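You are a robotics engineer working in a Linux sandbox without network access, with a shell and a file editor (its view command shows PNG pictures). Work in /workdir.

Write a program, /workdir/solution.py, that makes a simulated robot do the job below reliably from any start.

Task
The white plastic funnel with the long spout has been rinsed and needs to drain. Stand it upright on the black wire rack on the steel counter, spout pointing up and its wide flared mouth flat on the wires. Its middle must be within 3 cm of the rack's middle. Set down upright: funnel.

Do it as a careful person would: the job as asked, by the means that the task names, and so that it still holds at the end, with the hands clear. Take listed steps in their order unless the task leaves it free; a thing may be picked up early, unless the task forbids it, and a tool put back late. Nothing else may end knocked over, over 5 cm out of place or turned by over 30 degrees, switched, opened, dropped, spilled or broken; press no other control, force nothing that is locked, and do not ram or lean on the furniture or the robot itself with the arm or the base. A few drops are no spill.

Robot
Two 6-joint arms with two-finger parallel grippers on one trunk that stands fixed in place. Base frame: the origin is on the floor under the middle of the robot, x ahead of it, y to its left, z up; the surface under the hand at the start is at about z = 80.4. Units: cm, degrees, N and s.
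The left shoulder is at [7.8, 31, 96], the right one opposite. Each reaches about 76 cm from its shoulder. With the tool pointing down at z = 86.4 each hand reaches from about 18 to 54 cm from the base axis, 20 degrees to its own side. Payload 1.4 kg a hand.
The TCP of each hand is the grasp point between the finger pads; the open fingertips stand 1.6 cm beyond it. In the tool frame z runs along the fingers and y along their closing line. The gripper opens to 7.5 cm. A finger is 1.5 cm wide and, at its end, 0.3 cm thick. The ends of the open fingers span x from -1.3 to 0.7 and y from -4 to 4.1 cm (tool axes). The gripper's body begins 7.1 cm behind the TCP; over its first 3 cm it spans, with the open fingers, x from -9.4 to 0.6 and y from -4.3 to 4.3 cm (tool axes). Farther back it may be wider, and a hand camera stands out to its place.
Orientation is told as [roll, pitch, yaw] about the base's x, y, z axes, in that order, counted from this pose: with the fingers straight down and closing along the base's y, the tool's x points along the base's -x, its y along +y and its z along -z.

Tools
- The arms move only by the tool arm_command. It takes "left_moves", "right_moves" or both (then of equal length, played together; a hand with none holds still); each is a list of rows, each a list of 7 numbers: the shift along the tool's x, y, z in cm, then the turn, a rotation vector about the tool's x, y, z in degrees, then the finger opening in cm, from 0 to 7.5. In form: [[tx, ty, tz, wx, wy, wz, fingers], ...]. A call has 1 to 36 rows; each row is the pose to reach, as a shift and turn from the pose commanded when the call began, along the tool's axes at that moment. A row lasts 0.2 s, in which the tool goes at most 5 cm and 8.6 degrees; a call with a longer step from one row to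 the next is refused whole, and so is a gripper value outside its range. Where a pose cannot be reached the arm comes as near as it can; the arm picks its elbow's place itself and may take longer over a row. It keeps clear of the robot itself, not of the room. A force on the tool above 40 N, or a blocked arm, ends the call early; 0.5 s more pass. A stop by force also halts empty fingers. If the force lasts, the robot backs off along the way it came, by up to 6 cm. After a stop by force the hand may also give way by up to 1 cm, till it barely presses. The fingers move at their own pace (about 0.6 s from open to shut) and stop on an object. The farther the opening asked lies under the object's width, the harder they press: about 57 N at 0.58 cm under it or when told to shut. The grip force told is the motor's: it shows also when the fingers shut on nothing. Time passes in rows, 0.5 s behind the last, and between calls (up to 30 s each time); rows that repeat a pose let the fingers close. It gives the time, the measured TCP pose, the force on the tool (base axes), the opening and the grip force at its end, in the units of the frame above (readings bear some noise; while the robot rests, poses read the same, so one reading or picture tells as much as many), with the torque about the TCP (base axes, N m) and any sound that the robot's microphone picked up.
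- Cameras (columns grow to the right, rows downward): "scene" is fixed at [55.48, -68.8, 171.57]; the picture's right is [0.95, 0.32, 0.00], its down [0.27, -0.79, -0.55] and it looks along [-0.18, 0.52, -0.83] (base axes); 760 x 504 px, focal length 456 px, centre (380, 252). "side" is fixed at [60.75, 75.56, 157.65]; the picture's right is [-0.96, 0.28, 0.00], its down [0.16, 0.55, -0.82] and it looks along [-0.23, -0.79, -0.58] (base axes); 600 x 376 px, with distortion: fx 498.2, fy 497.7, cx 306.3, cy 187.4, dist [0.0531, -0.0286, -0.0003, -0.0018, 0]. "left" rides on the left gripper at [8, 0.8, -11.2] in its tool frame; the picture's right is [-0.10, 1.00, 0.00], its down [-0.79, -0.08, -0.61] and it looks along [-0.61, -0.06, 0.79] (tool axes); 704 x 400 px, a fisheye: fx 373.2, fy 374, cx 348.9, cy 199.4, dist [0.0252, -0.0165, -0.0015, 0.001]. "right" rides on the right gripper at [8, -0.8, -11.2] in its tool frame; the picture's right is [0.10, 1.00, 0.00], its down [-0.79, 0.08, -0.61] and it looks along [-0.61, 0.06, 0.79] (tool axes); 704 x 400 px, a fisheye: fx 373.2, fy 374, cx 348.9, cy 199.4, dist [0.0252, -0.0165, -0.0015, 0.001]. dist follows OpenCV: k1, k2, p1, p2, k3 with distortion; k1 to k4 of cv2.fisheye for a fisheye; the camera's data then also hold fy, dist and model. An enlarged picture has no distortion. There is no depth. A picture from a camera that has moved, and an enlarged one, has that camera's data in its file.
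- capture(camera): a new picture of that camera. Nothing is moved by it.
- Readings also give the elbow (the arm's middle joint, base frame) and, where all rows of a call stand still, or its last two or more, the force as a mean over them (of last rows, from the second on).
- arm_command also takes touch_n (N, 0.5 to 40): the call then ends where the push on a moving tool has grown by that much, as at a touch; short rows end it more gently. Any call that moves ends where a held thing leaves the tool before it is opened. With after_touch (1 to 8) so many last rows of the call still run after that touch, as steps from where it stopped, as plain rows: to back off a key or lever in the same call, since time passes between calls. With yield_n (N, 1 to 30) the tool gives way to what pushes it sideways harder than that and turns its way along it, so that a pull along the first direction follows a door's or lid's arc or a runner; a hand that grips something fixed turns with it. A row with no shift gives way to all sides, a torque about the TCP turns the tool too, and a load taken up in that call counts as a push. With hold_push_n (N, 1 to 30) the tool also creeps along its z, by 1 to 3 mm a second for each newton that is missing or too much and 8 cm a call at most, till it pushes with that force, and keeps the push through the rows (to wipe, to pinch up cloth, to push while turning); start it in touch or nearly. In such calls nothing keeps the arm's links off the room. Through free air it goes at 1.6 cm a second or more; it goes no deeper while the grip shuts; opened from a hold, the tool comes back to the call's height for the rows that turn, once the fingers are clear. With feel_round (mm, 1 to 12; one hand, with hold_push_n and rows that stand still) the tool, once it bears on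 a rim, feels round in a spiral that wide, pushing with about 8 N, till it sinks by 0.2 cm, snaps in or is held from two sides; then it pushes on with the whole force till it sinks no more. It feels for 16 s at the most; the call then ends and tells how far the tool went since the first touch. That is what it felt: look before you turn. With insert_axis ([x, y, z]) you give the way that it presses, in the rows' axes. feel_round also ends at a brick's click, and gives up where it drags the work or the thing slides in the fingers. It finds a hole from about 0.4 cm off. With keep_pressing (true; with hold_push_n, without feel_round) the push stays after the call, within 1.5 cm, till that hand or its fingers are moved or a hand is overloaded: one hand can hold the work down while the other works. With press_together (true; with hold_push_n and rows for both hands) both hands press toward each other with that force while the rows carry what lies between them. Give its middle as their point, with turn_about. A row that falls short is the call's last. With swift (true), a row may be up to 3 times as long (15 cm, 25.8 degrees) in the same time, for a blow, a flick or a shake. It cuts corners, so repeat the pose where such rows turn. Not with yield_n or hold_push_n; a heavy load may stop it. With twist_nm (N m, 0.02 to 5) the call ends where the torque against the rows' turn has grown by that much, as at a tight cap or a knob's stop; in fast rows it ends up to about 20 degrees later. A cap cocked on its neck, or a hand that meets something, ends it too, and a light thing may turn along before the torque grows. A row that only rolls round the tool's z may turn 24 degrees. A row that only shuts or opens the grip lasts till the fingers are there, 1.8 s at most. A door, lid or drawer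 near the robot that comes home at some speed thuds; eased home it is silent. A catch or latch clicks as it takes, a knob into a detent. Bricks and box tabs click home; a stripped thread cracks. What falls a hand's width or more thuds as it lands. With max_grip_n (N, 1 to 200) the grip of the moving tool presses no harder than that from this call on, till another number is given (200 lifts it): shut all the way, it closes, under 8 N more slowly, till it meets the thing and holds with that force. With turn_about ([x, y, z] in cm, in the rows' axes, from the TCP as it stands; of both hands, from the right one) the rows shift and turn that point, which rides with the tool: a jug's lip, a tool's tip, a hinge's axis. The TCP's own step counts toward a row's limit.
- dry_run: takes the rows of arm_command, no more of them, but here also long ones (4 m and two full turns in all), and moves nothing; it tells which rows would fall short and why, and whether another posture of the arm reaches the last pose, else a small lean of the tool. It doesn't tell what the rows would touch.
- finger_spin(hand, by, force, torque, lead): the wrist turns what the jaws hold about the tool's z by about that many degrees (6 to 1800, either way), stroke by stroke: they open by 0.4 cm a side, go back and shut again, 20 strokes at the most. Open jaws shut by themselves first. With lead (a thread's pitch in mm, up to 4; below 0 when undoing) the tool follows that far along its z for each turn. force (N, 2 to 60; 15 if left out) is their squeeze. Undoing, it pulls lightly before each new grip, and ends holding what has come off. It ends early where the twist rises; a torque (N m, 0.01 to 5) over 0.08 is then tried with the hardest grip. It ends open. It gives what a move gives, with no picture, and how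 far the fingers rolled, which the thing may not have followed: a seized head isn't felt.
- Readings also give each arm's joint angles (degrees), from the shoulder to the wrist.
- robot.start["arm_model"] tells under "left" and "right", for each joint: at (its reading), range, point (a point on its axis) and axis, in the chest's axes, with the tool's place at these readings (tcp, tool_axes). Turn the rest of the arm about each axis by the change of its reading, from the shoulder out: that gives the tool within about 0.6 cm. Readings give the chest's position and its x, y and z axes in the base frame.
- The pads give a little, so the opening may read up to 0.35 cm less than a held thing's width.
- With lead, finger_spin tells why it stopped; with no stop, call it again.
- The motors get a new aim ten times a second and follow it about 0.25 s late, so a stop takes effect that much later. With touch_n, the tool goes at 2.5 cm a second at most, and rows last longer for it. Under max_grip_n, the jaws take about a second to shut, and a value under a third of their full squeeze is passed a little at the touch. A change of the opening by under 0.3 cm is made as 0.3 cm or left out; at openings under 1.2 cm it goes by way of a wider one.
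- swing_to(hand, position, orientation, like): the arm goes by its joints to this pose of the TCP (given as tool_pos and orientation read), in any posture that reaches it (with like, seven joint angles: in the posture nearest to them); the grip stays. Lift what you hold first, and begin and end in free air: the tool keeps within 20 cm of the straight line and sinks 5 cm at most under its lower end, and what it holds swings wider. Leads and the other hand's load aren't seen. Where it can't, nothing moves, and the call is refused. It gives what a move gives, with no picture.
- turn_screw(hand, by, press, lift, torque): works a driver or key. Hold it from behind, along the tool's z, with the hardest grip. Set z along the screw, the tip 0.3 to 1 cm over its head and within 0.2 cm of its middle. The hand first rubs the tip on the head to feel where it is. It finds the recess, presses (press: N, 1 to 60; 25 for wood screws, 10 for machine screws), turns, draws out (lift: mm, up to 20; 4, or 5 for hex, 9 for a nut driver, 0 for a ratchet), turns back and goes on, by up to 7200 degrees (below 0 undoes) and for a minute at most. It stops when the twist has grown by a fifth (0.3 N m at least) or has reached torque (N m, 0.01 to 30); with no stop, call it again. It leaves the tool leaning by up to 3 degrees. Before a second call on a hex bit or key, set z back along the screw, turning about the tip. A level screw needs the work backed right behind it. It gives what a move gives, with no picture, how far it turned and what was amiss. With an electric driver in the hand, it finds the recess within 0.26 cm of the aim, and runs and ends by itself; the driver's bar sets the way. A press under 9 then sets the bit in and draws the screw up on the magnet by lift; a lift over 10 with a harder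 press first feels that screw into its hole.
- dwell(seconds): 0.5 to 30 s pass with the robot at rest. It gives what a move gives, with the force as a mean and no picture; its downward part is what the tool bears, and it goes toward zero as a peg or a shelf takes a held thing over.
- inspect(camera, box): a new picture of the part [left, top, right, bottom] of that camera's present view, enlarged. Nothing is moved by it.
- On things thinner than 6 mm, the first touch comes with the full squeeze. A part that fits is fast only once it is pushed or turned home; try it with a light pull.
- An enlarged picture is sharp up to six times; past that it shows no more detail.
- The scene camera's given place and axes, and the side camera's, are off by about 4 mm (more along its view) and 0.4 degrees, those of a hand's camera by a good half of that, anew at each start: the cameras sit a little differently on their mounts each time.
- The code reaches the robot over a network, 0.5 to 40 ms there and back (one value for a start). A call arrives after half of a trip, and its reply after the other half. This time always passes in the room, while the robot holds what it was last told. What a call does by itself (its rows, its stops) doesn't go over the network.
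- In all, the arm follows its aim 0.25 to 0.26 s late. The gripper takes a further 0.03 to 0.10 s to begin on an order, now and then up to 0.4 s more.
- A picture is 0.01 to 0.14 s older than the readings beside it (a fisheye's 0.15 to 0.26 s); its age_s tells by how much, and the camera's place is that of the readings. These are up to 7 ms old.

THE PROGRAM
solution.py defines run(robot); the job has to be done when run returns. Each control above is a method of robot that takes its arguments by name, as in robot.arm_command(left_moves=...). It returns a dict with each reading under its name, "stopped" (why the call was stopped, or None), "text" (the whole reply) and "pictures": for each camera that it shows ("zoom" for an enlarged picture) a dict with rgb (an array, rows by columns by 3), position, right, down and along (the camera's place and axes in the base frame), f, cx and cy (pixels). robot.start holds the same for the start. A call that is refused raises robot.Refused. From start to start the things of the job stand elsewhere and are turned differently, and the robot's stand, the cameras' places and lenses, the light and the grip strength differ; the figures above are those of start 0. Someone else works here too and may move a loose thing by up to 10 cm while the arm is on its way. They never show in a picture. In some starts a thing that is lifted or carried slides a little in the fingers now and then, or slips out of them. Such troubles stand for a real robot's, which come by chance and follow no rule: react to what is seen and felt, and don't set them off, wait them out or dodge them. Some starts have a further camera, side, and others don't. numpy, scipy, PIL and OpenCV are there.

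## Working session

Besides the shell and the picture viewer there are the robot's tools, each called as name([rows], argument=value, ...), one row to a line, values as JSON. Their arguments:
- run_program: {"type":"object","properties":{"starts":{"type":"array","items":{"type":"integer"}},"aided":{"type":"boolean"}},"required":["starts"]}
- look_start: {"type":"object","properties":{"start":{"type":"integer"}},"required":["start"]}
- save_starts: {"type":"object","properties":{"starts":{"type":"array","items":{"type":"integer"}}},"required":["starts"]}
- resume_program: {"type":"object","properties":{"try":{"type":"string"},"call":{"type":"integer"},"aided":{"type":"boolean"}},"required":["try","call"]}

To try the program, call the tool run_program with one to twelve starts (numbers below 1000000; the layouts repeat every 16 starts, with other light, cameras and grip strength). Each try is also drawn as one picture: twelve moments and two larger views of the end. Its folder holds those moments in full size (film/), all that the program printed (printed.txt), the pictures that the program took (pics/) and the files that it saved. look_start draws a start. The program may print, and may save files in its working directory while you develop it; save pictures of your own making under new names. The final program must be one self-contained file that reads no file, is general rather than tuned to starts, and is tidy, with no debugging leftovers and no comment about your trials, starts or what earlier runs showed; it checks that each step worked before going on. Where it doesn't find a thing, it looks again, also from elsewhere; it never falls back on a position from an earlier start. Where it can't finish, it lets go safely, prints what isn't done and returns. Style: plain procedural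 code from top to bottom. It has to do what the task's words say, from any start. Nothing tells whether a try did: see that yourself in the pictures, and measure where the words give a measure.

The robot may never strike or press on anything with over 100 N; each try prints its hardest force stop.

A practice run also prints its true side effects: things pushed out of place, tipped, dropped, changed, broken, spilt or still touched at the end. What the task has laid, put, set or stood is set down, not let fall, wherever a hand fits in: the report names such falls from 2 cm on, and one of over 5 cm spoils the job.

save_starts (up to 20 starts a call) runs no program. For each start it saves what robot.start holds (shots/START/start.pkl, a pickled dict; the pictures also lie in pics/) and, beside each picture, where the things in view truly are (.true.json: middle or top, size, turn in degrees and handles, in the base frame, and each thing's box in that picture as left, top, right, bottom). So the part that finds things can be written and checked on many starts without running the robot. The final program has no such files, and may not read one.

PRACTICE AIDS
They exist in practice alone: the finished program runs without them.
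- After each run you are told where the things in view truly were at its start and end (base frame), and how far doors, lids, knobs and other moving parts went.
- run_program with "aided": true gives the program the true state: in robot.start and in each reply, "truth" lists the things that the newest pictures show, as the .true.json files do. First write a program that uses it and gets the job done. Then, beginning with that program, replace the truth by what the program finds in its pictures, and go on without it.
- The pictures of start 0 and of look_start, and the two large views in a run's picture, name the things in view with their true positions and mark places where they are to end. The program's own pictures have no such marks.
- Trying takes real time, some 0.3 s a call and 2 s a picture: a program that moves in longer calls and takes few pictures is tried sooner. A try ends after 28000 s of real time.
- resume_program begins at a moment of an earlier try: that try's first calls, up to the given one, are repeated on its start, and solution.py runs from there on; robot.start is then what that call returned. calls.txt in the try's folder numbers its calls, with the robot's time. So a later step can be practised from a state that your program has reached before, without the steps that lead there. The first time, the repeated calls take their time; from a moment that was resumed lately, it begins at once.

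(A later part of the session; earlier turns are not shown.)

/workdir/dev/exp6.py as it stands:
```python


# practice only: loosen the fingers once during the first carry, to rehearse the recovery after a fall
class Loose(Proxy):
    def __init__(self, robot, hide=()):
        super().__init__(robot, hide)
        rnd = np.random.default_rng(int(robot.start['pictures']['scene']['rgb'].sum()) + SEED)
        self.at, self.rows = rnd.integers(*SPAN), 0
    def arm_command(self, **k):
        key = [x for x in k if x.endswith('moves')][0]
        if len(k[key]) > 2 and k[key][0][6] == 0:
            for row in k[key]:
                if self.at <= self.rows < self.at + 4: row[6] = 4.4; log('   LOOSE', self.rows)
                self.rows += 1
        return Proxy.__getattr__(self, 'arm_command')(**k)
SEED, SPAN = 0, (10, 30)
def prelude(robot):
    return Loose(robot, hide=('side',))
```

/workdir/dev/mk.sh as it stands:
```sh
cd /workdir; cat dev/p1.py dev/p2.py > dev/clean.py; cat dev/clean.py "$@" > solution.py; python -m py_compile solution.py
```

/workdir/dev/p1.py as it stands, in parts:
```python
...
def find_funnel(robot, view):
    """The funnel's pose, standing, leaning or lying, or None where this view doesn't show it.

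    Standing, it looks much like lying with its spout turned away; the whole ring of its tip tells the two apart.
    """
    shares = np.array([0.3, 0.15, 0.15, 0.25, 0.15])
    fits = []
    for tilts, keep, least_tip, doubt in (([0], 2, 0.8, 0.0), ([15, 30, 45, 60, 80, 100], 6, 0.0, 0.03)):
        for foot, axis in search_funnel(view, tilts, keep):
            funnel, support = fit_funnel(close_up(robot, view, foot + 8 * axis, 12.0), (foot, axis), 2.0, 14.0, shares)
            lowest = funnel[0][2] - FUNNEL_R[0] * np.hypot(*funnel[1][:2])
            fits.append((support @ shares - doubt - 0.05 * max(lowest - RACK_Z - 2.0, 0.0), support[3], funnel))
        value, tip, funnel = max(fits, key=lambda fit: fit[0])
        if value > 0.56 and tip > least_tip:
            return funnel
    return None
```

```bash
cd /workdir; grep -v "zoom\|rack [0-9]" runs/018_start110/log.txt | cut -c1-200; echo; grep -v "zoom\|rack [0-9]\|step" runs/018_start111/log.txt | cut -c1-200
```

```text
   8.3 SURVEY foot [62.21 12.94 81.5 ] axis [-0.    0.01  1.  ] rack [ 58.29 -30.96  82.2  127.91] bowl [62.21 12.94] off 44.07 true 44.35 true bowl [([62.0, 13.0, 84.9], None, -90.0, 0)]
   8.3 PLAN ('right', array([10.5, 16. ]), array([38., 56.,  5., 16., -0., -0.]))
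  18.0    fit 11 right moved [-0.42 -0.11  0.95] lean 5 err [-0.53 -0.19  0.96] tilt 5/0 [0.14 0.78 0.5  0.72 0.5 ] 0.59
  21.0    fit 13 right moved [ 0.13  0.25 -0.07] lean 2 err [-0.25  0.24  0.88] tilt 2/0 [0.09 0.75 0.93 0.74 0.74] 0.71
  26.9 PICK_UP True at [62.14 13.42 92.82] lag [-0.04  0.03  0.69] w 3.71 true [62.  12.9 90. ] 1
  26.9    place (array([ 58.29, -30.96,  82.2 ]), 'off 0.0')
  30.4       carry True [ 61.72  13.05 101.79] w 3.71 [61.5 12.5 98.8] 3
  31.7       carry True [ 60.74  12.32 105.37] w 3.71 [ 60.6  11.8 102.4] 2
  34.8       carry True [ 64.75  -3.28 103.99] w 3.71 [ 64.3  -3.5 101.3] 2
  34.8    LOOSE 27
  34.8    LOOSE 28
  34.8    LOOSE 29
  34.8    LOOSE 30
  38.2       carry True [ 63.17 -18.72  98.38] w 0.03 [34.2 -4.9  8.5] 0
  38.2 CARRY False at [ 63.17 -18.72  98.38] lag [ 0.11  0.32 -0.56] w 0.03 true [34.2 -4.9  8.5] 0
  48.5 LET_GO None at [ 10.27 -54.21 107.79] lag [ 0.01 -0.02 -0.06] w 7.46 true [34.2 -4.9  8.5] 0
  86.2    fit 35 left moved [-0.15  0.28  0.2 ] lean 5 err [ 47.12 -51.04  81.71] tilt 5/0 [ 0.3   0.69 -0.04 -0.02 -0.04] 0.18
  86.2    fit 35 left moved [ 0.35 -0.78 -0.39] lean 14 err [ 45.45 -54.07  81.21] tilt 14/0 [0.2  0.32 0.49 0.11 0.11] 0.23
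  86.2    fit 35 left moved [ 0.07 -0.21 -0.16] lean 4 err [25.57 21.88 80.89] tilt 56/0 [ 0.13  0.76 -0.04  0.62 -0.04] 0.30
  86.2    fit 35 left moved [-0.71 -0.65  0.55] lean 2 err [55.68 18.5  83.2 ] tilt 30/0 [0.5  0.   0.66 0.   0.  ] 0.25
  86.2    fit 35 left moved [-0.74  0.8   0.59] lean 2 err [ 41.11 -48.63  83.02] tilt 17/0 [0.44 0.13 0.71 0.03 0.03] 0.27
  86.2    fit 35 left moved [ 0.13 -0.62 -0.36] lean 2 err [21.92 -9.2  82.33] tilt 31/0 [ 0.6  -0.06  0.21 -0.   -0.06] 0.19
  86.2    fit 35 left moved [-1.53  0.83  0.99] lean 11 err [32.03 21.4  79.58] tilt 73/0 [0.37 0.85 0.79 0.52 0.52] 0.56
  86.2    fit 35 left moved [ 0.01 -0.03  0.25] lean 3 err [ 44.23 -47.54  82.68] tilt 17/0 [ 0.5   0.64 -0.04 -0.02 -0.04] 0.23
 119.8    fit 38 right moved [-0.73 -0.44 -1.89] lean 13 err [11.26 -7.65 79.7 ] tilt 13/0 [0.24 0.24 0.04 0.   0.  ] 0.11
 119.8    fit 38 right moved [0.09 1.29 0.58] lean 4 err [ 41.69 -43.16  82.09] tilt 4/0 [0.27 0.03 0.   0.   0.  ] 0.09
 119.8    fit 38 right moved [ 1.19  0.38 -1.65] lean 6 err [ 14.09 -23.57  79.29] tilt 54/0 [0.38 0.35 0.51 0.3  0.3 ] 0.36
 119.8    fit 38 right moved [-0.17 -0.92 -0.76] lean 6 err [  7.6  -24.09  81.96] tilt 32/0 [0.36 0.6  0.73 0.3  0.3 ] 0.43
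 119.8    fit 38 right moved [-1.11 -1.41 -1.06] lean 4 err [ 5.36 -5.83 75.04] tilt 100/0 [0.44 0.23 0.26 0.31 0.23] 0.32
 119.8    fit 38 right moved [ 1.08  1.29 -0.16] lean 6 err [26.37 29.98 75.65] tilt 96/0 [0.44 0.15 0.07 0.08 0.07] 0.19
 119.8    fit 38 right moved [0.12 0.63 0.39] lean 5 err [ 24.32 -34.98  81.67] tilt 61/0 [0.33 0.84 0.98 0.23 0.23] 0.46
 119.8    fit 38 right moved [0.78 1.45 1.01] lean 12 err [23.59 18.55 79.34] tilt 68/0 [0.29 0.79 0.18 0.3  0.18] 0.33
 154.0    fit 41 left moved [ 0.28  1.05 -2.  ] lean 6 err [ -6.62 -16.28  79.52] tilt 6/0 [0.2  0.75 0.54 0.29 0.29] 0.37
 154.0    fit 41 left moved [-0.4  -0.03  1.18] lean 7 err [35.09 20.13 82.71] tilt 7/0 [ 0.35 -0.08  0.48  0.03 -0.08] 0.16
 154.0    fit 41 left moved [ 0.11 -0.59 -0.8 ] lean 6 err [ -4.44 -46.84  77.88] tilt 74/0 [0.1  0.64 0.89 0.36 0.36] 0.40
 154.0    fit 41 left moved [ 1.48 -1.53 -0.51] lean 6 err [54.97 20.41 82.05] tilt 26/0 [0.36 0.59 0.01 0.03 0.01] 0.21
 154.0    fit 41 left moved [-0.61  0.29  0.05] lean 7 err [31.27 19.95 78.73] tilt 74/0 [0.17 0.95 0.81 0.51 0.51] 0.52
 154.0    fit 41 left moved [ 0.09 -0.28 -0.01] lean 4 err [55.55 16.97 82.61] tilt 28/0 [0.65 0.   0.85 0.   0.  ] 0.32
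 154.0    fit 41 left moved [ 0.38 -1.66  1.3 ] lean 6 err [ -3.88 -50.97  77.66] tilt 105/0 [0.2  0.74 0.83 0.34 0.34] 0.43
 154.0    fit 41 left moved [1.11 0.15 0.16] lean 10 err [25.31 20.77 81.91] tilt 69/0 [0.07 0.89 0.79 0.55 0.55] 0.49
 188.2    fit 44 right moved [0.   0.1  1.52] lean 10 err [-7.66 34.12 83.08] tilt 10/0 [0.11 0.89 0.8  0.09 0.09] 0.32
 188.2    fit 44 right moved [ 0.61 -2.14  0.3 ] lean 10 err [-5.2  43.28 81.85] tilt 10/0 [0.04 0.38 0.62 0.62 0.38] 0.37
 188.2    fit 44 right moved [ 0.03 -0.44 -0.04] lean 3 err [30.46 19.11 78.82] tilt 77/0 [0.15 0.67 0.82 0.63 0.63] 0.52
 188.2    fit 44 right moved [ 0.09  0.14 -0.75] lean 8 err [27.86 31.28 75.23] tilt 99/0 [0.43 0.08 0.04 0.04 0.04] 0.16
 188.2    fit 44 right moved [-0.03 -0.14 -0.17] lean 6 err [48.43 61.34 82.33] tilt 24/0 [0.6 0.  0.  0.  0. ] 0.18
 188.2    fit 44 right moved [-0.7  -0.28  0.19] lean 13 err [21.18 12.82 83.08] tilt 58/0 [0.11 0.83 0.76 0.32 0.32] 0.40
 188.2    fit 44 right moved [0.78 1.95 1.04] lean 13 err [28.7  23.77 76.31] tilt 87/0 [ 0.4  -0.02  0.64  0.27 -0.02] 0.28
 188.2    fit 44 right moved [-0.25 -0.33 -0.25] lean 14 err [37.96 25.89 74.98] tilt 86/0 [0.16 0.96 0.82 0.58 0.58] 0.55
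 221.3    fit 47 right moved [0.72 0.54 1.81] lean 11 err [55.48 10.41 83.37] tilt 11/0 [0.09 0.84 0.   0.03 0.  ] 0.16
 221.3    fit 47 right moved [-1.19 -0.86  0.51] lean 9 err [  0.56 -16.66  82.06] tilt 9/0 [0.16 0.95 0.04 0.1  0.04] 0.23
 221.3    fit 47 right moved [-1.08 -0.42  0.91] lean 4 err [ 12.89 -26.96  82.14] tilt 60/0 [0.59 0.11 0.24 0.   0.  ] 0.23
 221.3    fit 47 right moved [ 0.49 -0.79  0.08] lean 2 err [  7.88 -30.08  82.42] tilt 46/0 [0.08 0.39 0.78 0.24 0.24] 0.30
 221.3    fit 47 right moved [-0.99  0.06 -0.6 ] lean 9 err [ -4.1  -50.67  81.83] tilt 48/0 [0.05 0.84 0.   0.2  0.  ] 0.19
 221.3    fit 47 right moved [ 1.12  0.75 -2.  ] lean 8 err [  4.57 -45.39  74.52] tilt 107/0 [0.06 0.79 0.87 0.11 0.11] 0.31
 221.3    fit 47 right moved [0.05 0.18 1.76] lean 10 err [55.62 16.94 77.3 ] tilt 91/0 [ 0.62 -0.    0.52  0.   -0.  ] 0.26
 221.3    fit 47 right moved [ 1.07  0.92 -0.11] lean 6 err [  9.83 -14.43  80.87] tilt 55/0 [0.12 0.94 0.9  0.4  0.4 ] 0.47
 253.2    fit 50 left moved [0.93 0.69 1.05] lean 2 err [36.32 21.55 82.55] tilt 2/0 [0.43 0.05 0.   0.   0.  ] 0.14
 253.2    fit 50 left moved [-0.48 -0.17 -0.9 ] lean 8 err [52.75 62.01 80.64] tilt 8/0 [0.13 0.02 0.95 0.08 0.02] 0.21
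 253.2    fit 50 left moved [-0.71  0.55 -0.57] lean 15 err [33.04 21.61 77.64] tilt 66/0 [0.22 0.87 0.81 0.54 0.54] 0.54
 253.2    fit 50 left moved [ 1.11 -0.71 -0.65] lean 8 err [26.58 22.91 80.57] tilt 59/0 [ 0.23 -0.57  0.87  0.54 -0.57] 0.17
 253.2    fit 50 left moved [-0.24  0.05  0.21] lean 9 err [12.2  26.88 82.91] tilt 54/0 [0.56 0.33 0.22 0.47 0.22] 0.40
 253.2    fit 50 left moved [ 0.35 -0.61 -2.24] lean 10 err [28.51 22.1  78.9 ] tilt 58/0 [0.2  0.54 0.08 0.49 0.08] 0.29
 253.2    fit 50 left moved [ 0.54 -0.34  0.29] lean 7 err [47.86 71.62 81.24] tilt 54/0 [0.68 0.   0.   0.   0.  ] 0.20
 253.2    fit 50 left moved [ 0.36  0.21 -0.6 ] lean 4 err [54.84 62.35 78.66] tilt 84/0 [ 0.18 -0.03  0.97  0.24 -0.03] 0.25
 253.2 SURVEY none

   5.8    TEXT 3 ow 2 (row 2: joint 4 at its end (1 is at the shoulder); short by 1.2 cm and 0.0 degrees) right joints allow a turn about the tool's z of: [70.0, -10.0] chest position: [0.01, 0.0, 95.
   7.9 SURVEY foot [62.25 28.12 81.5 ] axis [-0.01 -0.    1.  ] rack [ 70.44 -13.1   82.2  164.97] bowl [62.25 27.62] off 42.03 true 42.28 true bowl []
   7.9 PLAN ('left', array([10.5, 16. ]), array([-2., 42.,  5., 16.,  0.,  0.]))
  16.0    fit 11 left moved [-0.14 -0.31  1.04] lean 3 err [-0.05 -0.33  1.04] tilt 2/0 [0.06 0.67 0.99 0.7  0.67] 0.68
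  19.0    fit 13 left moved [ 0.32  0.07 -0.  ] lean 3 err [ 0.47 -0.32  1.04] tilt 4/0 [0.1  0.82 1.   0.9  0.82] 0.81
  24.9 PICK_UP True at [62.84 27.73 92.91] lag [-0.04  0.12  0.34] w 3.57 true [62.  27.8 90. ] 2
  24.9    place (array([61.78, -8.1 , 82.2 ]), 'off 10.0')
  28.4       carry True [ 62.75  27.7  102.87] w 3.57 [61.8 27.8 99.9] 3
  29.6       carry True [ 62.84  27.67 104.85] w 3.57 [ 61.9  27.8 101.8] 3
  29.6    LOOSE 15
  29.6    LOOSE 16
  29.6    LOOSE 17
  29.6    LOOSE 18
  32.6       carry True [ 65.01  15.9  107.19] w 0.76 [59.9 33.6 89.6] 53
  32.6 CARRY False at [ 65.01  15.9  107.19] lag [-0.14  0.09  0.36] w 0.76 true [59.9 33.6 89.6] 53
  42.7 LET_GO None at [ 10.25  54.51 107.84] lag [-0.01  0.32 -0.01] w 7.5 true [59.9 33.6 89.6] 53
  42.7 SURVEY foot [63.15 26.71 83.46] axis [-0.37  0.72  0.59] rack [ 70.44 -13.08  82.2  164.97] bowl [61.75 27.62] off 40.45 true 48.19 true bowl [([61.9, 27.9, 84.9], None, -90.0, 0)]
  42.7 PLAN ('left', array([13.5, 16. ]), array([  9.,  37.,   1.,  10.,   5., -56.]))
  86.3    fit 35 left moved [-0.54  0.52  2.13] lean 5 err [-0.7  -0.42  1.05] tilt 54/53 [0.   0.97 0.99 0.89 0.89] 0.84
  89.3    fit 37 left moved [-0.12  0.21 -0.06] lean 3 err [-0.58 -0.09  0.96] tilt 54/53 [0.   0.95 0.98 0.93 0.93] 0.85
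  93.5 PICK_UP True at [58.13 37.39 93.52] lag [-0.11 -0.08  0.33] w 3.4 true [60.  33.4 89.7] 51
  93.5    place (array([61.78, -8.08, 82.2 ]), 'off 10.0')
  97.3       carry True [ 58.17  37.33 105.38] w 3.42 [ 59.8  33.5 101.3] 51
  98.5       carry True [ 58.19  37.31 107.33] w 3.42 [ 59.9  33.5 103.3] 51
 101.4       carry True [ 62.41  26.75 110.29] w 3.42 [ 63.   23.8 105.5] 37
 104.4       carry True [ 64.47  15.45 105.22] w 3.42 [64.3 13.6 99.9] 23
 107.3       carry True [ 64.11   3.11 102.32] w 3.42 [63.8  2.5 96.6] 10
 110.1       carry True [ 61.67  -8.8  101.91] w 3.42 [61.8 -8.3 96. ] 4
 110.1 CARRY True at [ 61.67  -8.8  101.91] lag [-0.04  0.29  0.34] w 3.42 true [61.8 -8.3 96. ] 4
 110.1    place (array([61.78, -8.09, 82.2 ]), 'off 10.0')
 118.6 SET_DOWN True at [61.45 -8.1  96.74] lag [ 0.1  -0.26  0.86] w 3.42 true [61.7 -8.3 90.8] 1
 129.5 LET_GO None at [ 10.29  54.49 107.91] lag [0.03 0.3  0.06] w 7.43 true [61.9 -8.4 90.7] 0
 129.5 SURVEY foot [62.28 -8.55 82.2 ] axis [-0.01 -0.02  1.  ] rack [ 70.45 -13.11  82.2  164.93] bowl [61.75 27.12] off 9.35 true 9.66 true bowl [([61.9, 27.9, 84.9], None, -90.0, 0)]
 129.5 PLAN ('right', array([10.5, 16. ]), array([20., 46.,  5., 15.,  1.,  1.]))
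 138.0    fit 65 right moved [-0.17  0.22 -0.15] lean 0 err [ 0.18 -0.1  -0.15] tilt 1/0 [0.02 0.62 0.9  0.76 0.62] 0.65
 141.1    fit 67 right moved [ 0.05  0.05 -0.03] lean 1 err [ 0.14 -0.09 -0.18] tilt 1/0 [0.26 0.96 0.97 0.9  0.9 ] 0.86
 147.1 PICK_UP True at [62.59 -8.41 92.71] lag [-0.05 -0.07  0.49] w 3.67 true [61.9 -8.6 90.7] 0
 147.1    place (array([ 70.45, -13.11,  82.2 ]), 'off 0.0')
 149.4       carry True [62.24 -8.52 93.78] w 3.67 [61.5 -8.7 91.7] 3
 150.5       carry True [62.46 -8.42 96.63] w 3.67 [61.7 -8.6 94.5] 3
 152.9       carry True [ 70.64 -12.75  97.96] w 3.67 [ 69.9 -12.7  95.9] 2
 152.9 CARRY True at [ 70.64 -12.75  97.96] lag [-0.27  0.01  0.05] w 3.67 true [ 69.9 -12.7  95.9] 2
 152.9    place (array([ 70.44, -13.11,  82.2 ]), 'off 0.0')
 161.2 SET_DOWN True at [ 71.19 -12.72  92.79] lag [0.12 0.14 0.71] w 3.7 true [ 70.6 -12.7  90.8] 1
 172.2 LET_GO None at [ 10.26 -54.17 107.8 ] lag [-0.    0.02 -0.05] w 7.5 true [ 70.6 -12.8  90.7] 0
 172.2 SURVEY foot [ 70.98 -12.93  82.2 ] axis [-0.   -0.01  1.  ] rack [ 70.44 -13.1   82.2  164.95] bowl [61.75 27.12] off 0.57 true 0.86 true bowl [([61.9, 27.9, 84.9], None, -90.0, 0)]
```

View /workdir/runs/018_start110/film.png

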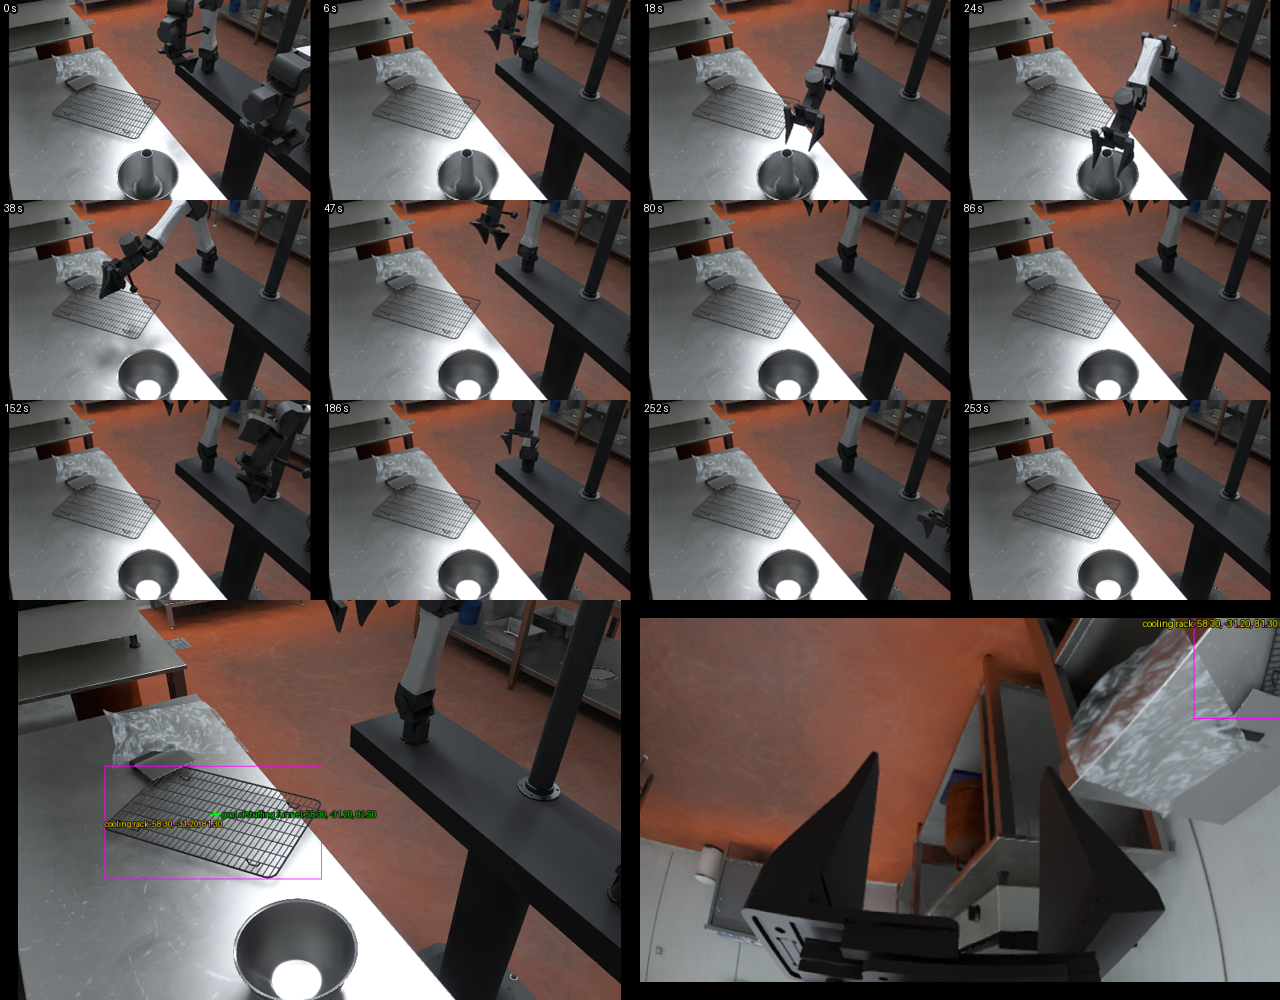

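```bash
cd /workdir; sed -i 's/SEED, SPAN = 0, (10, 30)/SEED, SPAN = 0, (18, 42)/' dev/exp6.py; sed -i 's/6, 0.0, 0.03))/6, 0.0, 0.04))/' dev/p1.py; sh dev/mk.sh dev/wrap.py dev/exp6.py
```

```text
(no output)
```

run_program(starts=[112,113,114,115,116,117,118,119,120,121], aided=true)

```text
start 112: the program ran to its end; ended at 171 s after 95 calls; force stops 0; side effects: none; picture: runs/019_start112/film.png
truly, at the start (base frame, cm): stuffing funnel middle [47.0, 18.0, 90.0], turned -90.0 degrees; cooling rack middle [46.9, -26.4, 81.3], turned 73.0 degrees; steel mixing bowl middle [47.0, 18.0, 84.9], turned -90.0 degrees
truly, at the end (base frame, cm): stuffing funnel middle [47.5, -26.6, 90.7], turned 37.0 degrees; cooling rack middle [46.9, -26.4, 81.3], turned 73.0 degrees; plastic sheet middle [38.5, -67.5, 79.4], its own corners [[25.4, -50.9, 74.5], [27.3, -81.2, 71.3], [58.0, -83.4, 82.2], [60.8, -53.3, 81.0]], 63% lying open; bench scraper middle [46.6, -57.9, 81.6], turned 175.0 degrees
The funnel has slipped out of the fingers; taking it again.
Done: the funnel stands on its mouth in the middle of the rack.

start 113: the program ran to its end; ended at 61 s after 43 calls; force stops 0; side effects: none; picture: runs/019_start113/film.png
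truly, at the start (base frame, cm): stuffing funnel middle [52.0, 23.0, 90.0], turned -90.0 degrees; cooling rack middle [42.0, -19.7, 81.3], turned -88.0 degrees; steel mixing bowl middle [52.0, 23.0, 84.9], turned -90.0 degrees
truly, at the end (base frame, cm): stuffing funnel middle [42.6, -20.1, 90.7], turned -154.0 degrees; cooling rack middle [42.0, -19.7, 81.3], turned -88.0 degrees; plastic sheet middle [43.5, -62.5, 79.4], its own corners [[30.2, -46.0, 74.5], [32.9, -76.0, 71.5], [63.1, -78.3, 82.0], [65.9, -48.4, 81.1]], 64% lying open
Done: the funnel stands on its mouth in the middle of the rack.

start 114: the program ran to its end; ended at 187 s after 89 calls; force stops 0; side effects: stuffing funnel tipped; picture: runs/019_start114/film.png
truly, at the start (base frame, cm): stuffing funnel middle [52.0, 28.0, 90.0], turned -90.0 degrees; cooling rack middle [53.0, -8.9, 81.3], turned -74.0 degrees; steel mixing bowl middle [52.0, 28.0, 84.9], turned -90.0 degrees
truly, at the end (base frame, cm): stuffing funnel middle [77.1, -26.1, 83.6], turned 41.0 degrees; cooling rack middle [53.0, -8.9, 81.3], turned -74.0 degrees; bench scraper middle [43.0, -47.8, 81.6], turned 176.0 degrees; plastic sheet middle [43.5, -57.5, 79.4], its own corners [[30.3, -41.0, 74.5], [32.7, -71.0, 71.4], [63.0, -73.4, 82.0], [65.9, -43.5, 81.1]], 64% lying open
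The funnel has slipped out of the fingers; taking it again.
The funnel has slipped out of the fingers; taking it again.
The funnel has slipped out of the fingers; taking it again.
The funnel has slipped out of the fingers; taking it again.
Not done: the funnel isn't seen standing in the middle of the rack, as neither hand can take the funnel to the rack's middle.

start 115: the program ran to its end; ended at 94 s after 56 calls; force stops 0; side effects: none; picture: runs/019_start115/film.png
truly, at the start (base frame, cm): stuffing funnel middle [67.0, 8.0, 90.0], turned -90.0 degrees; cooling rack middle [66.0, -33.0, 81.3], turned 67.0 degrees
truly, at the end (base frame, cm): stuffing funnel middle [66.8, -32.2, 90.7], turned -123.0 degrees; cooling rack middle [66.0, -33.0, 81.3], turned 67.0 degrees
The funnel has slipped out of the fingers; taking it again.
Done: the funnel stands on its mouth in the middle of the rack.

start 116: the program ran to its end; ended at 72 s after 32 calls; force stops 0; side effects: stuffing funnel tipped; stuffing funnel was dropped, not set down; picture: runs/019_start116/film.png
truly, at the start (base frame, cm): stuffing funnel middle [52.0, 13.0, 90.0], turned -90.0 degrees; cooling rack middle [59.6, -26.0, 81.3], turned -105.0 degrees; steel mixing bowl middle [52.0, 13.0, 84.9], turned -90.0 degrees
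truly, at the end (base frame, cm): stuffing funnel middle [86.1, -29.3, 82.7], turned -79.0 degrees; cooling rack middle [59.6, -26.0, 81.3], turned -105.0 degrees
The funnel has slipped out of the fingers; taking it again.
Not done: the funnel isn't seen standing in the middle of the rack, as neither hand can take the funnel to the rack's middle.

start 117: the program ran to its end; ended at 127 s after 59 calls; force stops 0; side effects: stuffing funnel tipped; stuffing funnel was dropped, not set down; stuffing funnel was let fall 14 cm into its place; picture: runs/019_start117/film.png
truly, at the start (base frame, cm): stuffing funnel middle [57.0, 23.0, 90.0], turned -90.0 degrees; cooling rack middle [62.0, -19.8, 81.3], turned 19.0 degrees; steel mixing bowl middle [57.0, 23.0, 84.9], turned -90.0 degrees
truly, at the end (base frame, cm): stuffing funnel middle [66.3, -9.3, 84.6], turned 162.0 degrees; cooling rack middle [62.0, -19.9, 81.3], turned 19.0 degrees
The funnel has slipped out of the fingers; taking it again.
The spout isn't seen where it was; looking again.
The funnel has slipped out of the fingers; taking it again.
Not done: the funnel isn't seen standing in the middle of the rack, as neither hand can take the funnel to the rack's middle.

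start 118: the program ran to its end; ended at 237 s after 51 calls; force stops 0; side effects: stuffing funnel tipped; stuffing funnel on the floor; stuffing funnel was dropped, not set down; picture: runs/019_start118/film.png
truly, at the start (base frame, cm): stuffing funnel middle [67.0, 13.0, 90.0], turned -90.0 degrees; cooling rack middle [60.4, -30.8, 81.3], turned 85.0 degrees
truly, at the end (base frame, cm): stuffing funnel middle [21.0, -14.0, 6.3], turned -125.0 degrees; cooling rack middle [60.4, -30.8, 81.3], turned 85.0 degrees
The funnel has slipped out of the fingers; taking it again.
Not done: the funnel isn't seen standing in the middle of the rack, as the funnel or the rack can't be found.

start 119: the program ran to its end; ended at 72 s after 33 calls; force stops 0; side effects: stuffing funnel tipped; stuffing funnel was dropped, not set down; stuffing funnel was let fall 17 cm into its place; picture: runs/019_start119/film.png
truly, at the start (base frame, cm): stuffing funnel middle [47.0, 23.0, 90.0], turned -90.0 degrees; cooling rack middle [58.1, -18.3, 81.3], turned 137.0 degrees; steel mixing bowl middle [47.0, 23.0, 84.9], turned -90.0 degrees
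truly, at the end (base frame, cm): stuffing funnel middle [65.8, 18.7, 83.6], turned -16.0 degrees; cooling rack middle [58.1, -18.3, 81.3], turned 137.0 degrees; plastic sheet middle [38.5, -62.5, 79.4], its own corners [[25.4, -45.9, 74.5], [27.6, -76.1, 71.3], [58.0, -78.3, 82.1], [60.8, -48.3, 81.0]], 63% lying open
The funnel has slipped out of the fingers; taking it again.
Not done: the funnel isn't seen standing in the middle of the rack, as neither hand can take the funnel to the rack's middle.

start 120: the program ran to its end; ended at 95 s after 48 calls; force stops 0; side effects: stuffing funnel tipped; stuffing funnel was dropped, not set down; stuffing funnel was let fall 18 cm into its place; picture: runs/019_start120/film.png
truly, at the start (base frame, cm): stuffing funnel middle [47.0, 13.0, 90.0], turned -90.0 degrees; cooling rack middle [40.1, -19.2, 81.3], turned 97.0 degrees; steel mixing bowl middle [47.0, 13.0, 84.9], turned -90.0 degrees
truly, at the end (base frame, cm): stuffing funnel middle [41.2, -15.5, 85.4], turned 40.0 degrees; cooling rack middle [40.1, -19.3, 81.3], turned 97.0 degrees; plastic sheet middle [38.6, -72.5, 79.3], its own corners [[25.0, -56.2, 74.4], [27.6, -86.0, 71.0], [58.0, -88.4, 82.0], [60.8, -58.4, 81.2]], 63% lying open; bench scraper middle [46.3, -62.8, 81.6], turned 175.0 degrees
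The funnel has slipped out of the fingers; taking it again.
The funnel has slipped out of the fingers; taking it again.
Not done: the funnel isn't seen standing in the middle of the rack, as neither hand can take the funnel to the rack's middle.

start 121: the program ran to its end; ended at 114 s after 60 calls; force stops 0; side effects: none; picture: runs/019_start121/film.png
truly, at the start (base frame, cm): stuffing funnel middle [52.0, 28.0, 90.0], turned -90.0 degrees; cooling rack middle [56.1, -10.1, 81.3], turned 150.0 degrees; steel mixing bowl middle [52.0, 28.0, 84.9], turned -90.0 degrees
truly, at the end (base frame, cm): stuffing funnel middle [56.5, -10.3, 90.7], turned -150.0 degrees; cooling rack middle [56.1, -10.1, 81.3], turned 150.0 degrees; plastic sheet middle [43.5, -57.5, 79.4], its own corners [[30.1, -41.0, 74.5], [32.9, -70.9, 71.5], [63.1, -73.3, 82.0], [65.9, -43.4, 81.1]], 64% lying open
The funnel has slipped out of the fingers; taking it again.
Done: the funnel stands on its mouth in the middle of the rack.
```

```bash
cd /workdir; for s in 112 114 116 117 119 120; do echo == $s; grep -v "zoom\|rack [0-9]\|step\|LET_GO" runs/019_start$s/log.txt | sed 's/true bowl.*//' | awk '/LOOSE/{if(!l)print;l=1;next} l{print}' | cut -c1-170; done
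```

```text
== 112
  30.4    LOOSE 19
  33.1       carry True [ 52.28   5.13 105.01] w 4.43 [51.   4.5 97.3] 9
  33.1 CARRY False at [ 52.28   5.13 105.01] lag [ 0.01  0.11 -0.68] w 4.43 true [51.   4.5 97.3] 9
  42.1 SURVEY foot [50.51 -1.52 84.86] axis [ 0.16 -0.98 -0.09] rack [ 46.23 -26.02  82.2   72.83] bowl [45.84 19.85] off 24.87 true 17.05 
  42.1 PLAN ('right', array([ 10.5, 140. ]), array([ 12.,  47.,   2.,  79.,  45., -86.]))
  82.5    fit 36 right moved [1.35 0.25 0.45] lean 6 err [ 0.12  0.72 -0.13] tilt 92/95 [0.9  0.99 0.97 0.95 0.95] 0.96
  86.3    fit 38 right moved [0.18 0.05 0.09] lean 5 err [ 0.21  0.75 -0.12] tilt 92/95 [0.9  0.95 0.91 0.9  0.9 ] 0.91
  90.8 PICK_UP True at [ 53.51 -11.24  84.14] lag [ 0.22 -0.12  0.78] w 3.9 true [ 53.  -10.3  84.5] 94
  90.8    place (array([ 46.23, -26.02,  82.2 ]), 'off 0.0')
  93.1       carry True [ 53.14 -11.4   87.64] w 3.84 [ 52.6 -10.4  87.5] 94
  94.2       carry True [ 53.2  -11.37  90.09] w 3.84 [ 52.7 -10.4  90. ] 94
  97.5       carry True [ 50.   -15.03  90.64] w 3.84 [ 50.2 -13.6  90.7] 91
 100.8       carry True [ 46.97 -17.43  91.83] w 3.82 [ 48.  -16.2  91.8] 80
 104.1       carry True [ 45.19 -19.13  94.54] w 3.82 [ 46.8 -18.4  94.2] 63
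 107.5       carry True [ 44.49 -20.61  97.02] w 3.82 [ 46.1 -20.5  96.2] 42
 110.8       carry True [ 44.82 -22.6   98.43] w 3.82 [ 46.1 -22.8  97.2] 19
 113.9       carry True [ 45.35 -24.98  97.77] w 3.82 [ 46.1 -25.3  96.4] 4
 113.9 CARRY True at [ 45.35 -24.98  97.77] lag [-0.01  0.03 -0.38] w 3.82 true [ 46.1 -25.3  96.4] 4
 113.9    place (array([ 46.22, -26.02,  82.2 ]), 'off 0.0')
 122.9 SET_DOWN True at [ 45.35 -24.99  92.42] lag [0.01 0.02 0.08] w 3.82 true [ 46.2 -25.3  91.1] 4
 131.1    TEXT 62 row 7 (row 7: joint 4 at its end (1 is at the shoulder); short by 0.8 cm and 2.0 degrees) right joints allow a turn about the tool's z of: [40.0, -10.0]
 131.8    TEXT 63 row 1 (row 1: joint 4 at its end (1 is at the shoulder); short by 0.5 cm and 2.0 degrees) right joints allow a turn about the tool's z of: [40.0, -10.0]
 133.1 SURVEY foot [ 52.2  -19.43  82.2 ] axis [0. 0. 1.] rack [ 46.23 -26.02  82.2   72.83] bowl [45.84 19.85] off 8.90 true 9.06 
 133.1 PLAN ('right', array([10.5, 30. ]), array([13., 36.,  9., 30., -0., -0.]))
 139.7    fit 71 right moved [ 0.57 -0.34  1.06] lean 6 err [-0.21 -0.29  1.08] tilt 6/0 [0.3  0.53 0.98 0.66 0.53] 0.64
 142.6    fit 73 right moved [ 0.43  0.21 -0.03] lean 6 err [ 0.32 -0.2   1.06] tilt 6/0 [0.41 0.99 1.   0.98 0.98] 0.93
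 148.3 PICK_UP True at [ 54.01 -19.78  93.93] lag [-0.13  0.01  0.15] w 3.61 true [ 53.1 -19.9  90.8] 1
 148.3    place (array([ 46.23, -26.02,  82.2 ]), 'off 0.0')
 150.3       carry True [ 53.86 -19.8   96.14] w 3.61 [ 52.8 -19.9  93. ] 2
 151.2       carry True [ 53.88 -19.81  97.45] w 3.61 [ 52.8 -19.9  94.3] 2
 153.6       carry True [ 47.9  -26.58  98.28] w 3.61 [ 47.  -26.4  95.2] 2
 153.6 CARRY True at [ 47.9  -26.58  98.28] lag [-0.16  0.08 -0.32] w 3.61 true [ 47.  -26.4  95.2] 2
 153.6    place (array([ 46.2, -26. ,  82.2]), 'off 0.0')
 161.5 SET_DOWN True at [ 48.26 -26.58  93.87] lag [ 0.32 -0.02  0.33] w 3.57 true [ 47.5 -26.7  90.8] 1
 170.3 SURVEY foot [ 46.62 -26.18  82.2 ] axis [ 0.01 -0.01  1.  ] rack [ 46.22 -26.01  82.2   72.86] bowl [45.84 19.85] off 0.43 true 0.63 
== 114
  83.1    LOOSE 40
  86.2       carry True [55.57  1.85 98.17] w 0.0 [58.5  1.7 85.4] 101
  86.2 CARRY False at [55.57  1.85 98.17] lag [-0.15  0.21  0.23] w 0.0 true [58.5  1.7 85.4] 101
  95.7 SURVEY foot [55.89 10.65 87.13] axis [ 0.25 -0.95 -0.2 ] rack [ 52.57  -8.08  82.2  105.9 ] bowl [50.85 30.42] off 19.02 true 11.94 
  95.7 PLAN ('right', array([ 10.5, 140. ]), array([ 22.,  53.,   1.,  53.,  46., -74.]))
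 134.6    fit 69 right moved [ 0.24 -0.58 -0.13] lean 4 err [-0.09  0.31  0.11] tilt 104/101 [0.87 0.96 0.98 0.96 0.96] 0.95
 137.9    fit 71 right moved [-0.1  -0.4   0.06] lean 3 err [-0.11 -0.06  0.14] tilt 103/101 [0.91 0.94 0.98 0.86 0.86] 0.90
 142.2 PICK_UP True at [59.15  0.19 85.28] lag [ 0.09 -0.08  0.75] w 3.84 true [59.1  1.9 85.4] 101
 142.2    place (array([52.57, -8.08, 82.2 ]), 'off 0.0')
 144.7    STOP 74 arm_command stopped in row 5 (right hand): the held thing left the tool; the commanded pose is now the measured one
 144.7       carry False [58.91  0.01 88.51] w 0.0 [73.8 -2.5 83.6] 101
 144.7 CARRY False at [58.91  0.01 88.51] lag [0. 0. 0.] w 0.0 true [73.8 -2.5 83.6] 101
 159.9 SURVEY foot [ 81.16 -32.1   85.29] axis [-0.55  0.82 -0.17] rack [ 52.55  -8.05  82.2  105.84] bowl [50.85 30.42] off 37.37 true 29.61 
 159.9 PLAN None
== 116
  30.0    LOOSE 20
  34.9       carry True [ 57.86   0.93 105.88] w 0.0 [ 86.1 -29.4  82.7] 95
  34.9 CARRY False at [ 57.86   0.93 105.88] lag [-0.03  0.2  -0.75] w 0.0 true [ 86.1 -29.4  82.7] 95
  44.0 SURVEY foot [ 94.59 -27.4   84.64] axis [-1.   -0.   -0.08] rack [ 59.86 -25.52  82.2   75.25] bowl [52.7  14.21] off 34.78 true 26.70 
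  44.0 PLAN None
== 117
  86.7    LOOSE 32
  89.6       carry True [ 60.49   9.27 109.51] w 4.37 [66.4 -9.4 84.6] 95
  89.6 CARRY False at [ 60.49   9.27 109.51] lag [ 0.03  0.35 -1.19] w 4.37 true [66.4 -9.4 84.6] 95
  99.4 SURVEY foot [64.02 -0.54 86.21] axis [ 0.25 -0.96 -0.1 ] rack [ 61.75 -19.45  82.2   18.92] bowl [57.08 23.34] off 19.05 true 11.44 
  99.4 PLAN None
== 119
  31.4    LOOSE 26
  35.0       carry True [57.7   1.14 98.79] w 0.0 [65.8 18.7 83.6] 101
  35.0 CARRY False at [57.7   1.14 98.79] lag [ 0.06  0.11 -0.74] w 0.0 true [65.8 18.7 83.6] 101
  44.8 SURVEY foot [59.14 11.3  85.9 ] axis [ 0.66  0.73 -0.19] rack [ 56.98 -18.73  82.2  137.21] bowl [45.71 22.82] off 30.11 true 37.79 
  44.8 PLAN None
== 120
  56.4    LOOSE 35
  59.2       carry True [ 47.98   1.48 110.25] w 4.43 [ 40.7 -15.2  85.4] 101
  59.2 CARRY False at [ 47.98   1.48 110.25] lag [-0.07  0.21 -0.69] w 4.43 true [ 40.7 -15.2  85.4] 101
  67.8 SURVEY foot [44.57 -7.43 86.04] axis [-0.53 -0.8  -0.28] rack [ 40.02 -19.24  82.2   97.22] bowl [46.11 14.31] off 12.65 true 3.96 
  67.8 PLAN None
```

```bash
cd /workdir; for s in 114 117 120; do echo == $s; grep -v "zoom\|rack [0-9]\|step\|LET_GO" runs/019_start$s/log.txt | sed 's/true bowl.*//' | awk '/LOOSE/{l=1} !l{print}' | cut -c1-170; done; grep -h -B3 "left the tool" runs/01[2457]*/log.txt | cut -c1-150
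```

```text
== 114
   5.6    TEXT 3 ow 2 (row 2: joint 4 at its end (1 is at the shoulder); short by 0.9 cm and 1.0 degrees) right joints allow a turn about the tool's z of: [70.0, -20.0] c
   7.7 SURVEY foot [51.35 29.42 81.5 ] axis [-0.01  0.02  1.  ] rack [ 52.57  -8.03  82.2  105.95] bowl [51.35 29.92] off 37.47 true 36.91 
   7.7 PLAN ('left', array([10.5, 30. ]), array([ 0., 33.,  8., 30., -1., -1.]))
  14.1    fit 11 left moved [-0.13 -1.97  0.5 ] lean 2 err [-0.89 -0.22  0.49] tilt 1/0 [0.19 0.9  0.99 0.83 0.83] 0.81
  17.0    fit 13 left moved [ 0.76 -0.18  0.04] lean 3 err [ 0.06 -0.42  0.54] tilt 3/0 [0.32 0.94 0.99 0.91 0.91] 0.87
  22.4 PICK_UP True at [52.42 27.61 92.52] lag [-0.29  0.12 -0.09] w 3.72 true [52.  27.8 90. ] 2
  22.4    place (array([52.57, -8.03, 82.2 ]), 'off 0.0')
  25.8    STOP 16 arm_command stopped in row 9 (left hand): the held thing left the tool; the commanded pose is now the measured one
  25.8       carry False [ 52.68  27.56 103.34] w 0.96 [52.1 28.8 89.9] 10
  25.8 CARRY False at [ 52.68  27.56 103.34] lag [0. 0. 0.] w 0.96 true [52.1 28.8 89.9] 10
  34.4 SURVEY foot [51.62 27.06 82.75] axis [0.03 0.15 0.99] rack [ 52.57  -8.04  82.2  105.95] bowl [51.35 29.92] off 35.11 true 37.71 
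  34.4 PLAN ('left', array([10.5, 30. ]), array([ -1.,  34.,   9.,  32.,   2., -11.]))
  41.3    fit 27 left moved [-0.36  0.08 -0.7 ] lean 5 err [-0.88 -0.45  0.58] tilt 12/10 [0.   0.95 0.99 0.87 0.87] 0.82
  44.2    fit 29 left moved [0.65 0.34 0.03] lean 2 err [-0.17 -0.14  0.6 ] tilt 10/10 [0.41 0.96 0.99 0.98 0.96] 0.92
  49.4 PICK_UP True at [52.56 28.96 92.51] lag [-0.18 -0.07  0.07] w 3.69 true [52.1 28.5 90. ] 6
  49.4    place (array([52.57, -8.04, 82.2 ]), 'off 0.0')
  52.8    STOP 32 arm_command stopped in row 8 (left hand): the held thing left the tool; the commanded pose is now the measured one
  52.8       carry False [ 52.73  28.92 102.98] w 0.6 [52.8 28.2 89.9] 10
  52.8 CARRY False at [ 52.73  28.92 102.98] lag [0. 0. 0.] w 0.6 true [52.8 28.2 89.9] 10
  61.5 SURVEY foot [50.54 30.35 81.49] axis [0.17 0.02 0.99] rack [ 52.57  -8.04  82.2  105.95] bowl [51.35 29.92] off 38.44 true 37.10 
  61.5 PLAN ('left', array([10.5, 30. ]), array([ 1., 37., 10., 40., -1., -0.]))
  67.9    fit 43 left moved [ 0.27 -2.44  0.59] lean 2 err [-0.73 -0.12  0.59] tilt 12/10 [0.23 0.95 0.99 0.87 0.87] 0.85
  71.1    fit 45 left moved [ 0.47 -0.17 -0.05] lean 1 err [-0.25 -0.34  0.54] tilt 11/10 [0.51 0.99 1.   0.98 0.98] 0.94
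  76.2 PICK_UP True at [53.61 27.87 92.49] lag [-0.05  0.1   0.16] w 3.69 true [52.7 28.  89.9] 9
  76.2    place (array([52.57, -8.04, 82.2 ]), 'off 0.0')
  79.5       carry True [ 53.49  27.86 103.89] w 3.69 [ 52.5  28.  101.3] 11
  80.4       carry True [ 53.51  27.86 105.46] w 3.69 [ 52.5  28.  102.9] 11
  83.1       carry True [ 55.96  15.29 105.73] w 3.69 [ 55.1  15.7 103.1] 8
== 117
  10.3 SURVEY foot [56.58 22.84 81.5 ] axis [ 0. -0.  1.] rack [ 61.74 -19.45  82.2   19.01] bowl [57.08 23.34] off 42.61 true 43.09 
  10.3 PLAN ('right', array([12., 10.]), array([46., 58.,  5., 10.,  0.,  0.]))
  19.8    fit 11 right moved [-2.16 -0.18  3.78] lean 10 err [-2.25  0.18  3.83] tilt 10/0 [0.06 0.74 0.82 0.74 0.74] 0.69
  22.6    fit 13 right moved [0.41 0.64 0.26] lean 3 err [-2.19  0.46  4.04] tilt 3/0 [0.02 0.63 0.81 0.72 0.63] 0.63
  28.3 PICK_UP True at [55.19 23.64 97.58] lag [ 0.18 -0.13  0.7 ] w 3.56 true [57. 23. 90.] 0
  28.3    place (array([ 61.74, -19.45,  82.2 ]), 'off 0.0')
  31.3    STOP 16 arm_command stopped in row 7 (right hand): the held thing left the tool; the commanded pose is now the measured one
  31.3       carry False [ 54.52  22.96 104.3 ] w 1.66 [56.3 23.1 89.9] 10
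  31.3 CARRY False at [ 54.52  22.96 104.3 ] lag [0. 0. 0.] w 1.66 true [56.3 23.1 89.9] 10
  42.2 SURVEY foot [57.3  22.62 81.11] axis [-0.18  0.02  0.98] rack [ 61.74 -19.45  82.2   19.01] bowl [57.08 23.34] off 42.30 true 43.28 
  42.2 PLAN ('right', array([13.5, 10. ]), array([48., 56.,  4.,  4., -3., -8.]))
  51.8    fit 27 right moved [-0.54  1.3   3.55] lean 2 err [-1.04  1.09  3.13] tilt 10/10 [0.   0.61 0.58 0.25 0.25] 0.36
  51.8 PICK_UP False at [48.75 16.55 95.17] lag [-0.11 -0.19  0.25] w 7.5 true [56.3 23.1 89.9] 10
  64.1 SURVEY foot [57.04 22.99 81.5 ] axis [-0.07  0.01  1.  ] rack [ 61.74 -19.45  82.2   19.02] bowl [57.08 23.34] off 42.71 true 43.21 
  64.1 PLAN ('right', array([12., 10.]), array([47., 58.,  4.,  8., -1., -3.]))
  73.6    fit 38 right moved [-2.2  -0.24  4.07] lean 4 err [-2.47 -0.04  4.06] tilt 6/3 [0.09 0.84 0.77 0.82 0.77] 0.73
  76.5    fit 40 right moved [ 0.27  0.52 -0.04] lean 2 err [-2.29  0.36  4.  ] tilt 3/3 [0.   0.64 0.82 0.72 0.64] 0.64
  82.0 PICK_UP True at [54.72 23.82 97.44] lag [ 0.17 -0.18  0.62] w 3.59 true [56.8 23.1 90. ] 3
  82.0    place (array([ 61.74, -19.45,  82.2 ]), 'off 0.0')
  85.3       carry True [ 53.79  22.82 106.83] w 3.59 [55.5 21.9 99.1] 4
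  86.7       carry True [ 52.89  21.87 109.95] w 3.59 [ 54.6  21.  102.3] 4
== 120
   5.4    TEXT 3  2 (row 2: joint 4 at its end (1 is at the shoulder); short by 0.7 cm and 1.0 degrees) right joints allow a turn about the tool's z of: [90.0, -150.0] ch
   7.4 SURVEY foot [46.61 13.31 81.5 ] axis [-0.01  0.01  1.  ] rack [ 40.07 -19.21  82.2   97.23] bowl [46.11 13.81] off 33.17 true 32.93 
   7.4 PLAN ('left', array([10.5, 30. ]), array([-22.,  32.,   8.,  30.,  -0.,  -0.]))
  14.3    fit 11 left moved [-0.38 -0.59  1.42] lean 4 err [-0.77  0.04  1.43] tilt 4/0 [0.38 0.91 1.   0.81 0.81] 0.83
  17.1    fit 13 left moved [ 0.36 -0.43 -0.05] lean 5 err [-0.21 -0.38  1.39] tilt 5/0 [0.46 0.91 1.   0.96 0.91] 0.90
  22.6 PICK_UP True at [47.11 12.37 93.49] lag [-0.14  0.15  0.04] w 3.72 true [47.  13.1 90. ] 1
  22.6    place (array([ 40.07, -19.21,  82.2 ]), 'off 0.0')
  25.8    STOP 16 arm_command stopped in row 8 (left hand): the held thing left the tool; the commanded pose is now the measured one
  25.8       carry False [ 47.32  12.32 103.17] w 1.64 [47.  12.7 90. ] 3
  25.8 CARRY False at [ 47.32  12.32 103.17] lag [0. 0. 0.] w 1.64 true [47.  12.7 90. ] 3
  34.3 SURVEY foot [46.54 13.6  81.5 ] axis [-0.   -0.05  1.  ] rack [ 40.07 -19.21  82.2   97.23] bowl [46.11 13.81] off 33.44 true 32.64 
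  34.3 PLAN ('right', array([10.5, 40. ]), array([46., 49.,  9., 38.,  2.,  1.]))
  42.4    fit 27 right moved [0.56 0.13 1.23] lean 3 err [0.03 0.45 1.22] tilt 1/3 [0.36 0.93 0.94 0.94 0.93] 0.87
  45.4    fit 29 right moved [ 0.15  0.36 -0.03] lean 2 err [0.22 0.78 1.18] tilt 1/3 [0.37 0.97 0.98 0.97 0.97] 0.91
  51.4 PICK_UP True at [47.62 13.82 93.14] lag [ 0.12 -0.07  0.54] w 3.6 true [47.1 12.4 89.9] 7
  51.4    place (array([ 40.07, -19.21,  82.2 ]), 'off 0.0')
  54.7       carry True [ 47.44  13.54 104.56] w 3.25 [46.9 12.6 97.5] 5
  56.4       carry True [ 45.53  11.47 108.33] w 3.25 [ 44.8  10.6 101.2] 4
  18.4    fit 13 left moved [ 1.89 -0.44  0.59] lean 2 err [ 1.51 -0.01 -1.13] tilt 2/0 [0.09 0.75 1.   0.91 0.75] 0.78
  23.6 PICK_UP True at [54.15 27.89 91.22] lag [-0.11  0.02  0.22] w 3.48 true [52.  28.1 90. ] 1
  23.6    place (array([ 54.73, -10.1 ,  82.2 ]), 'off 0.0')
  27.3    STOP 16 arm_command stopped in row 10 (left hand): the held thing left the tool; the commanded pose is now the measured one
--
  25.6 grip 12.7 3.6
  25.6 PICK_UP True at [53.58 27.97 91.05] lag [-0.15 -0.02  0.2 ] w 3.6 true [52.  28.1 90. ] 2
  25.6    place (array([ 54.73, -10.1 ,  82.2 ]), 'off 0.0')
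  29.6    STOP 17 arm_command stopped in row 8 (left hand): the held thing left the tool; the commanded pose is now the measured one
--
  26.6 PICK_UP True at [68.46 12.09 91.68] lag [-0.05  0.2   0.33] w 3.58 true [67.  12.8 90. ] 2
  26.6    place (array([ 55.46, -21.13,  82.2 ]), 'off 10.0')
  29.8       carry True [ 68.51  12.06 101.26] w 3.58 [67.  12.7 99.5] 3
  32.6    STOP 18 arm_command stopped in row 3 (left hand): the held thing left the tool; the commanded pose is now the measured one
--
 173.3 PICK_UP True at [ 57.26 -23.6   93.02] lag [-0.15 -0.06  0.11] w 3.54 true [ 55.8 -23.8  90.7] 0
 173.3    place (array([ 60.44, -29.8 ,  82.2 ]), 'off 0.0')
 176.2       carry True [ 57.24 -23.58  95.65] w 3.25 [ 55.6 -23.8  90.7] 0
 177.7    STOP 83 arm_command stopped in row 5 (right hand): the held thing left the tool; the commanded pose is now the measured one
```

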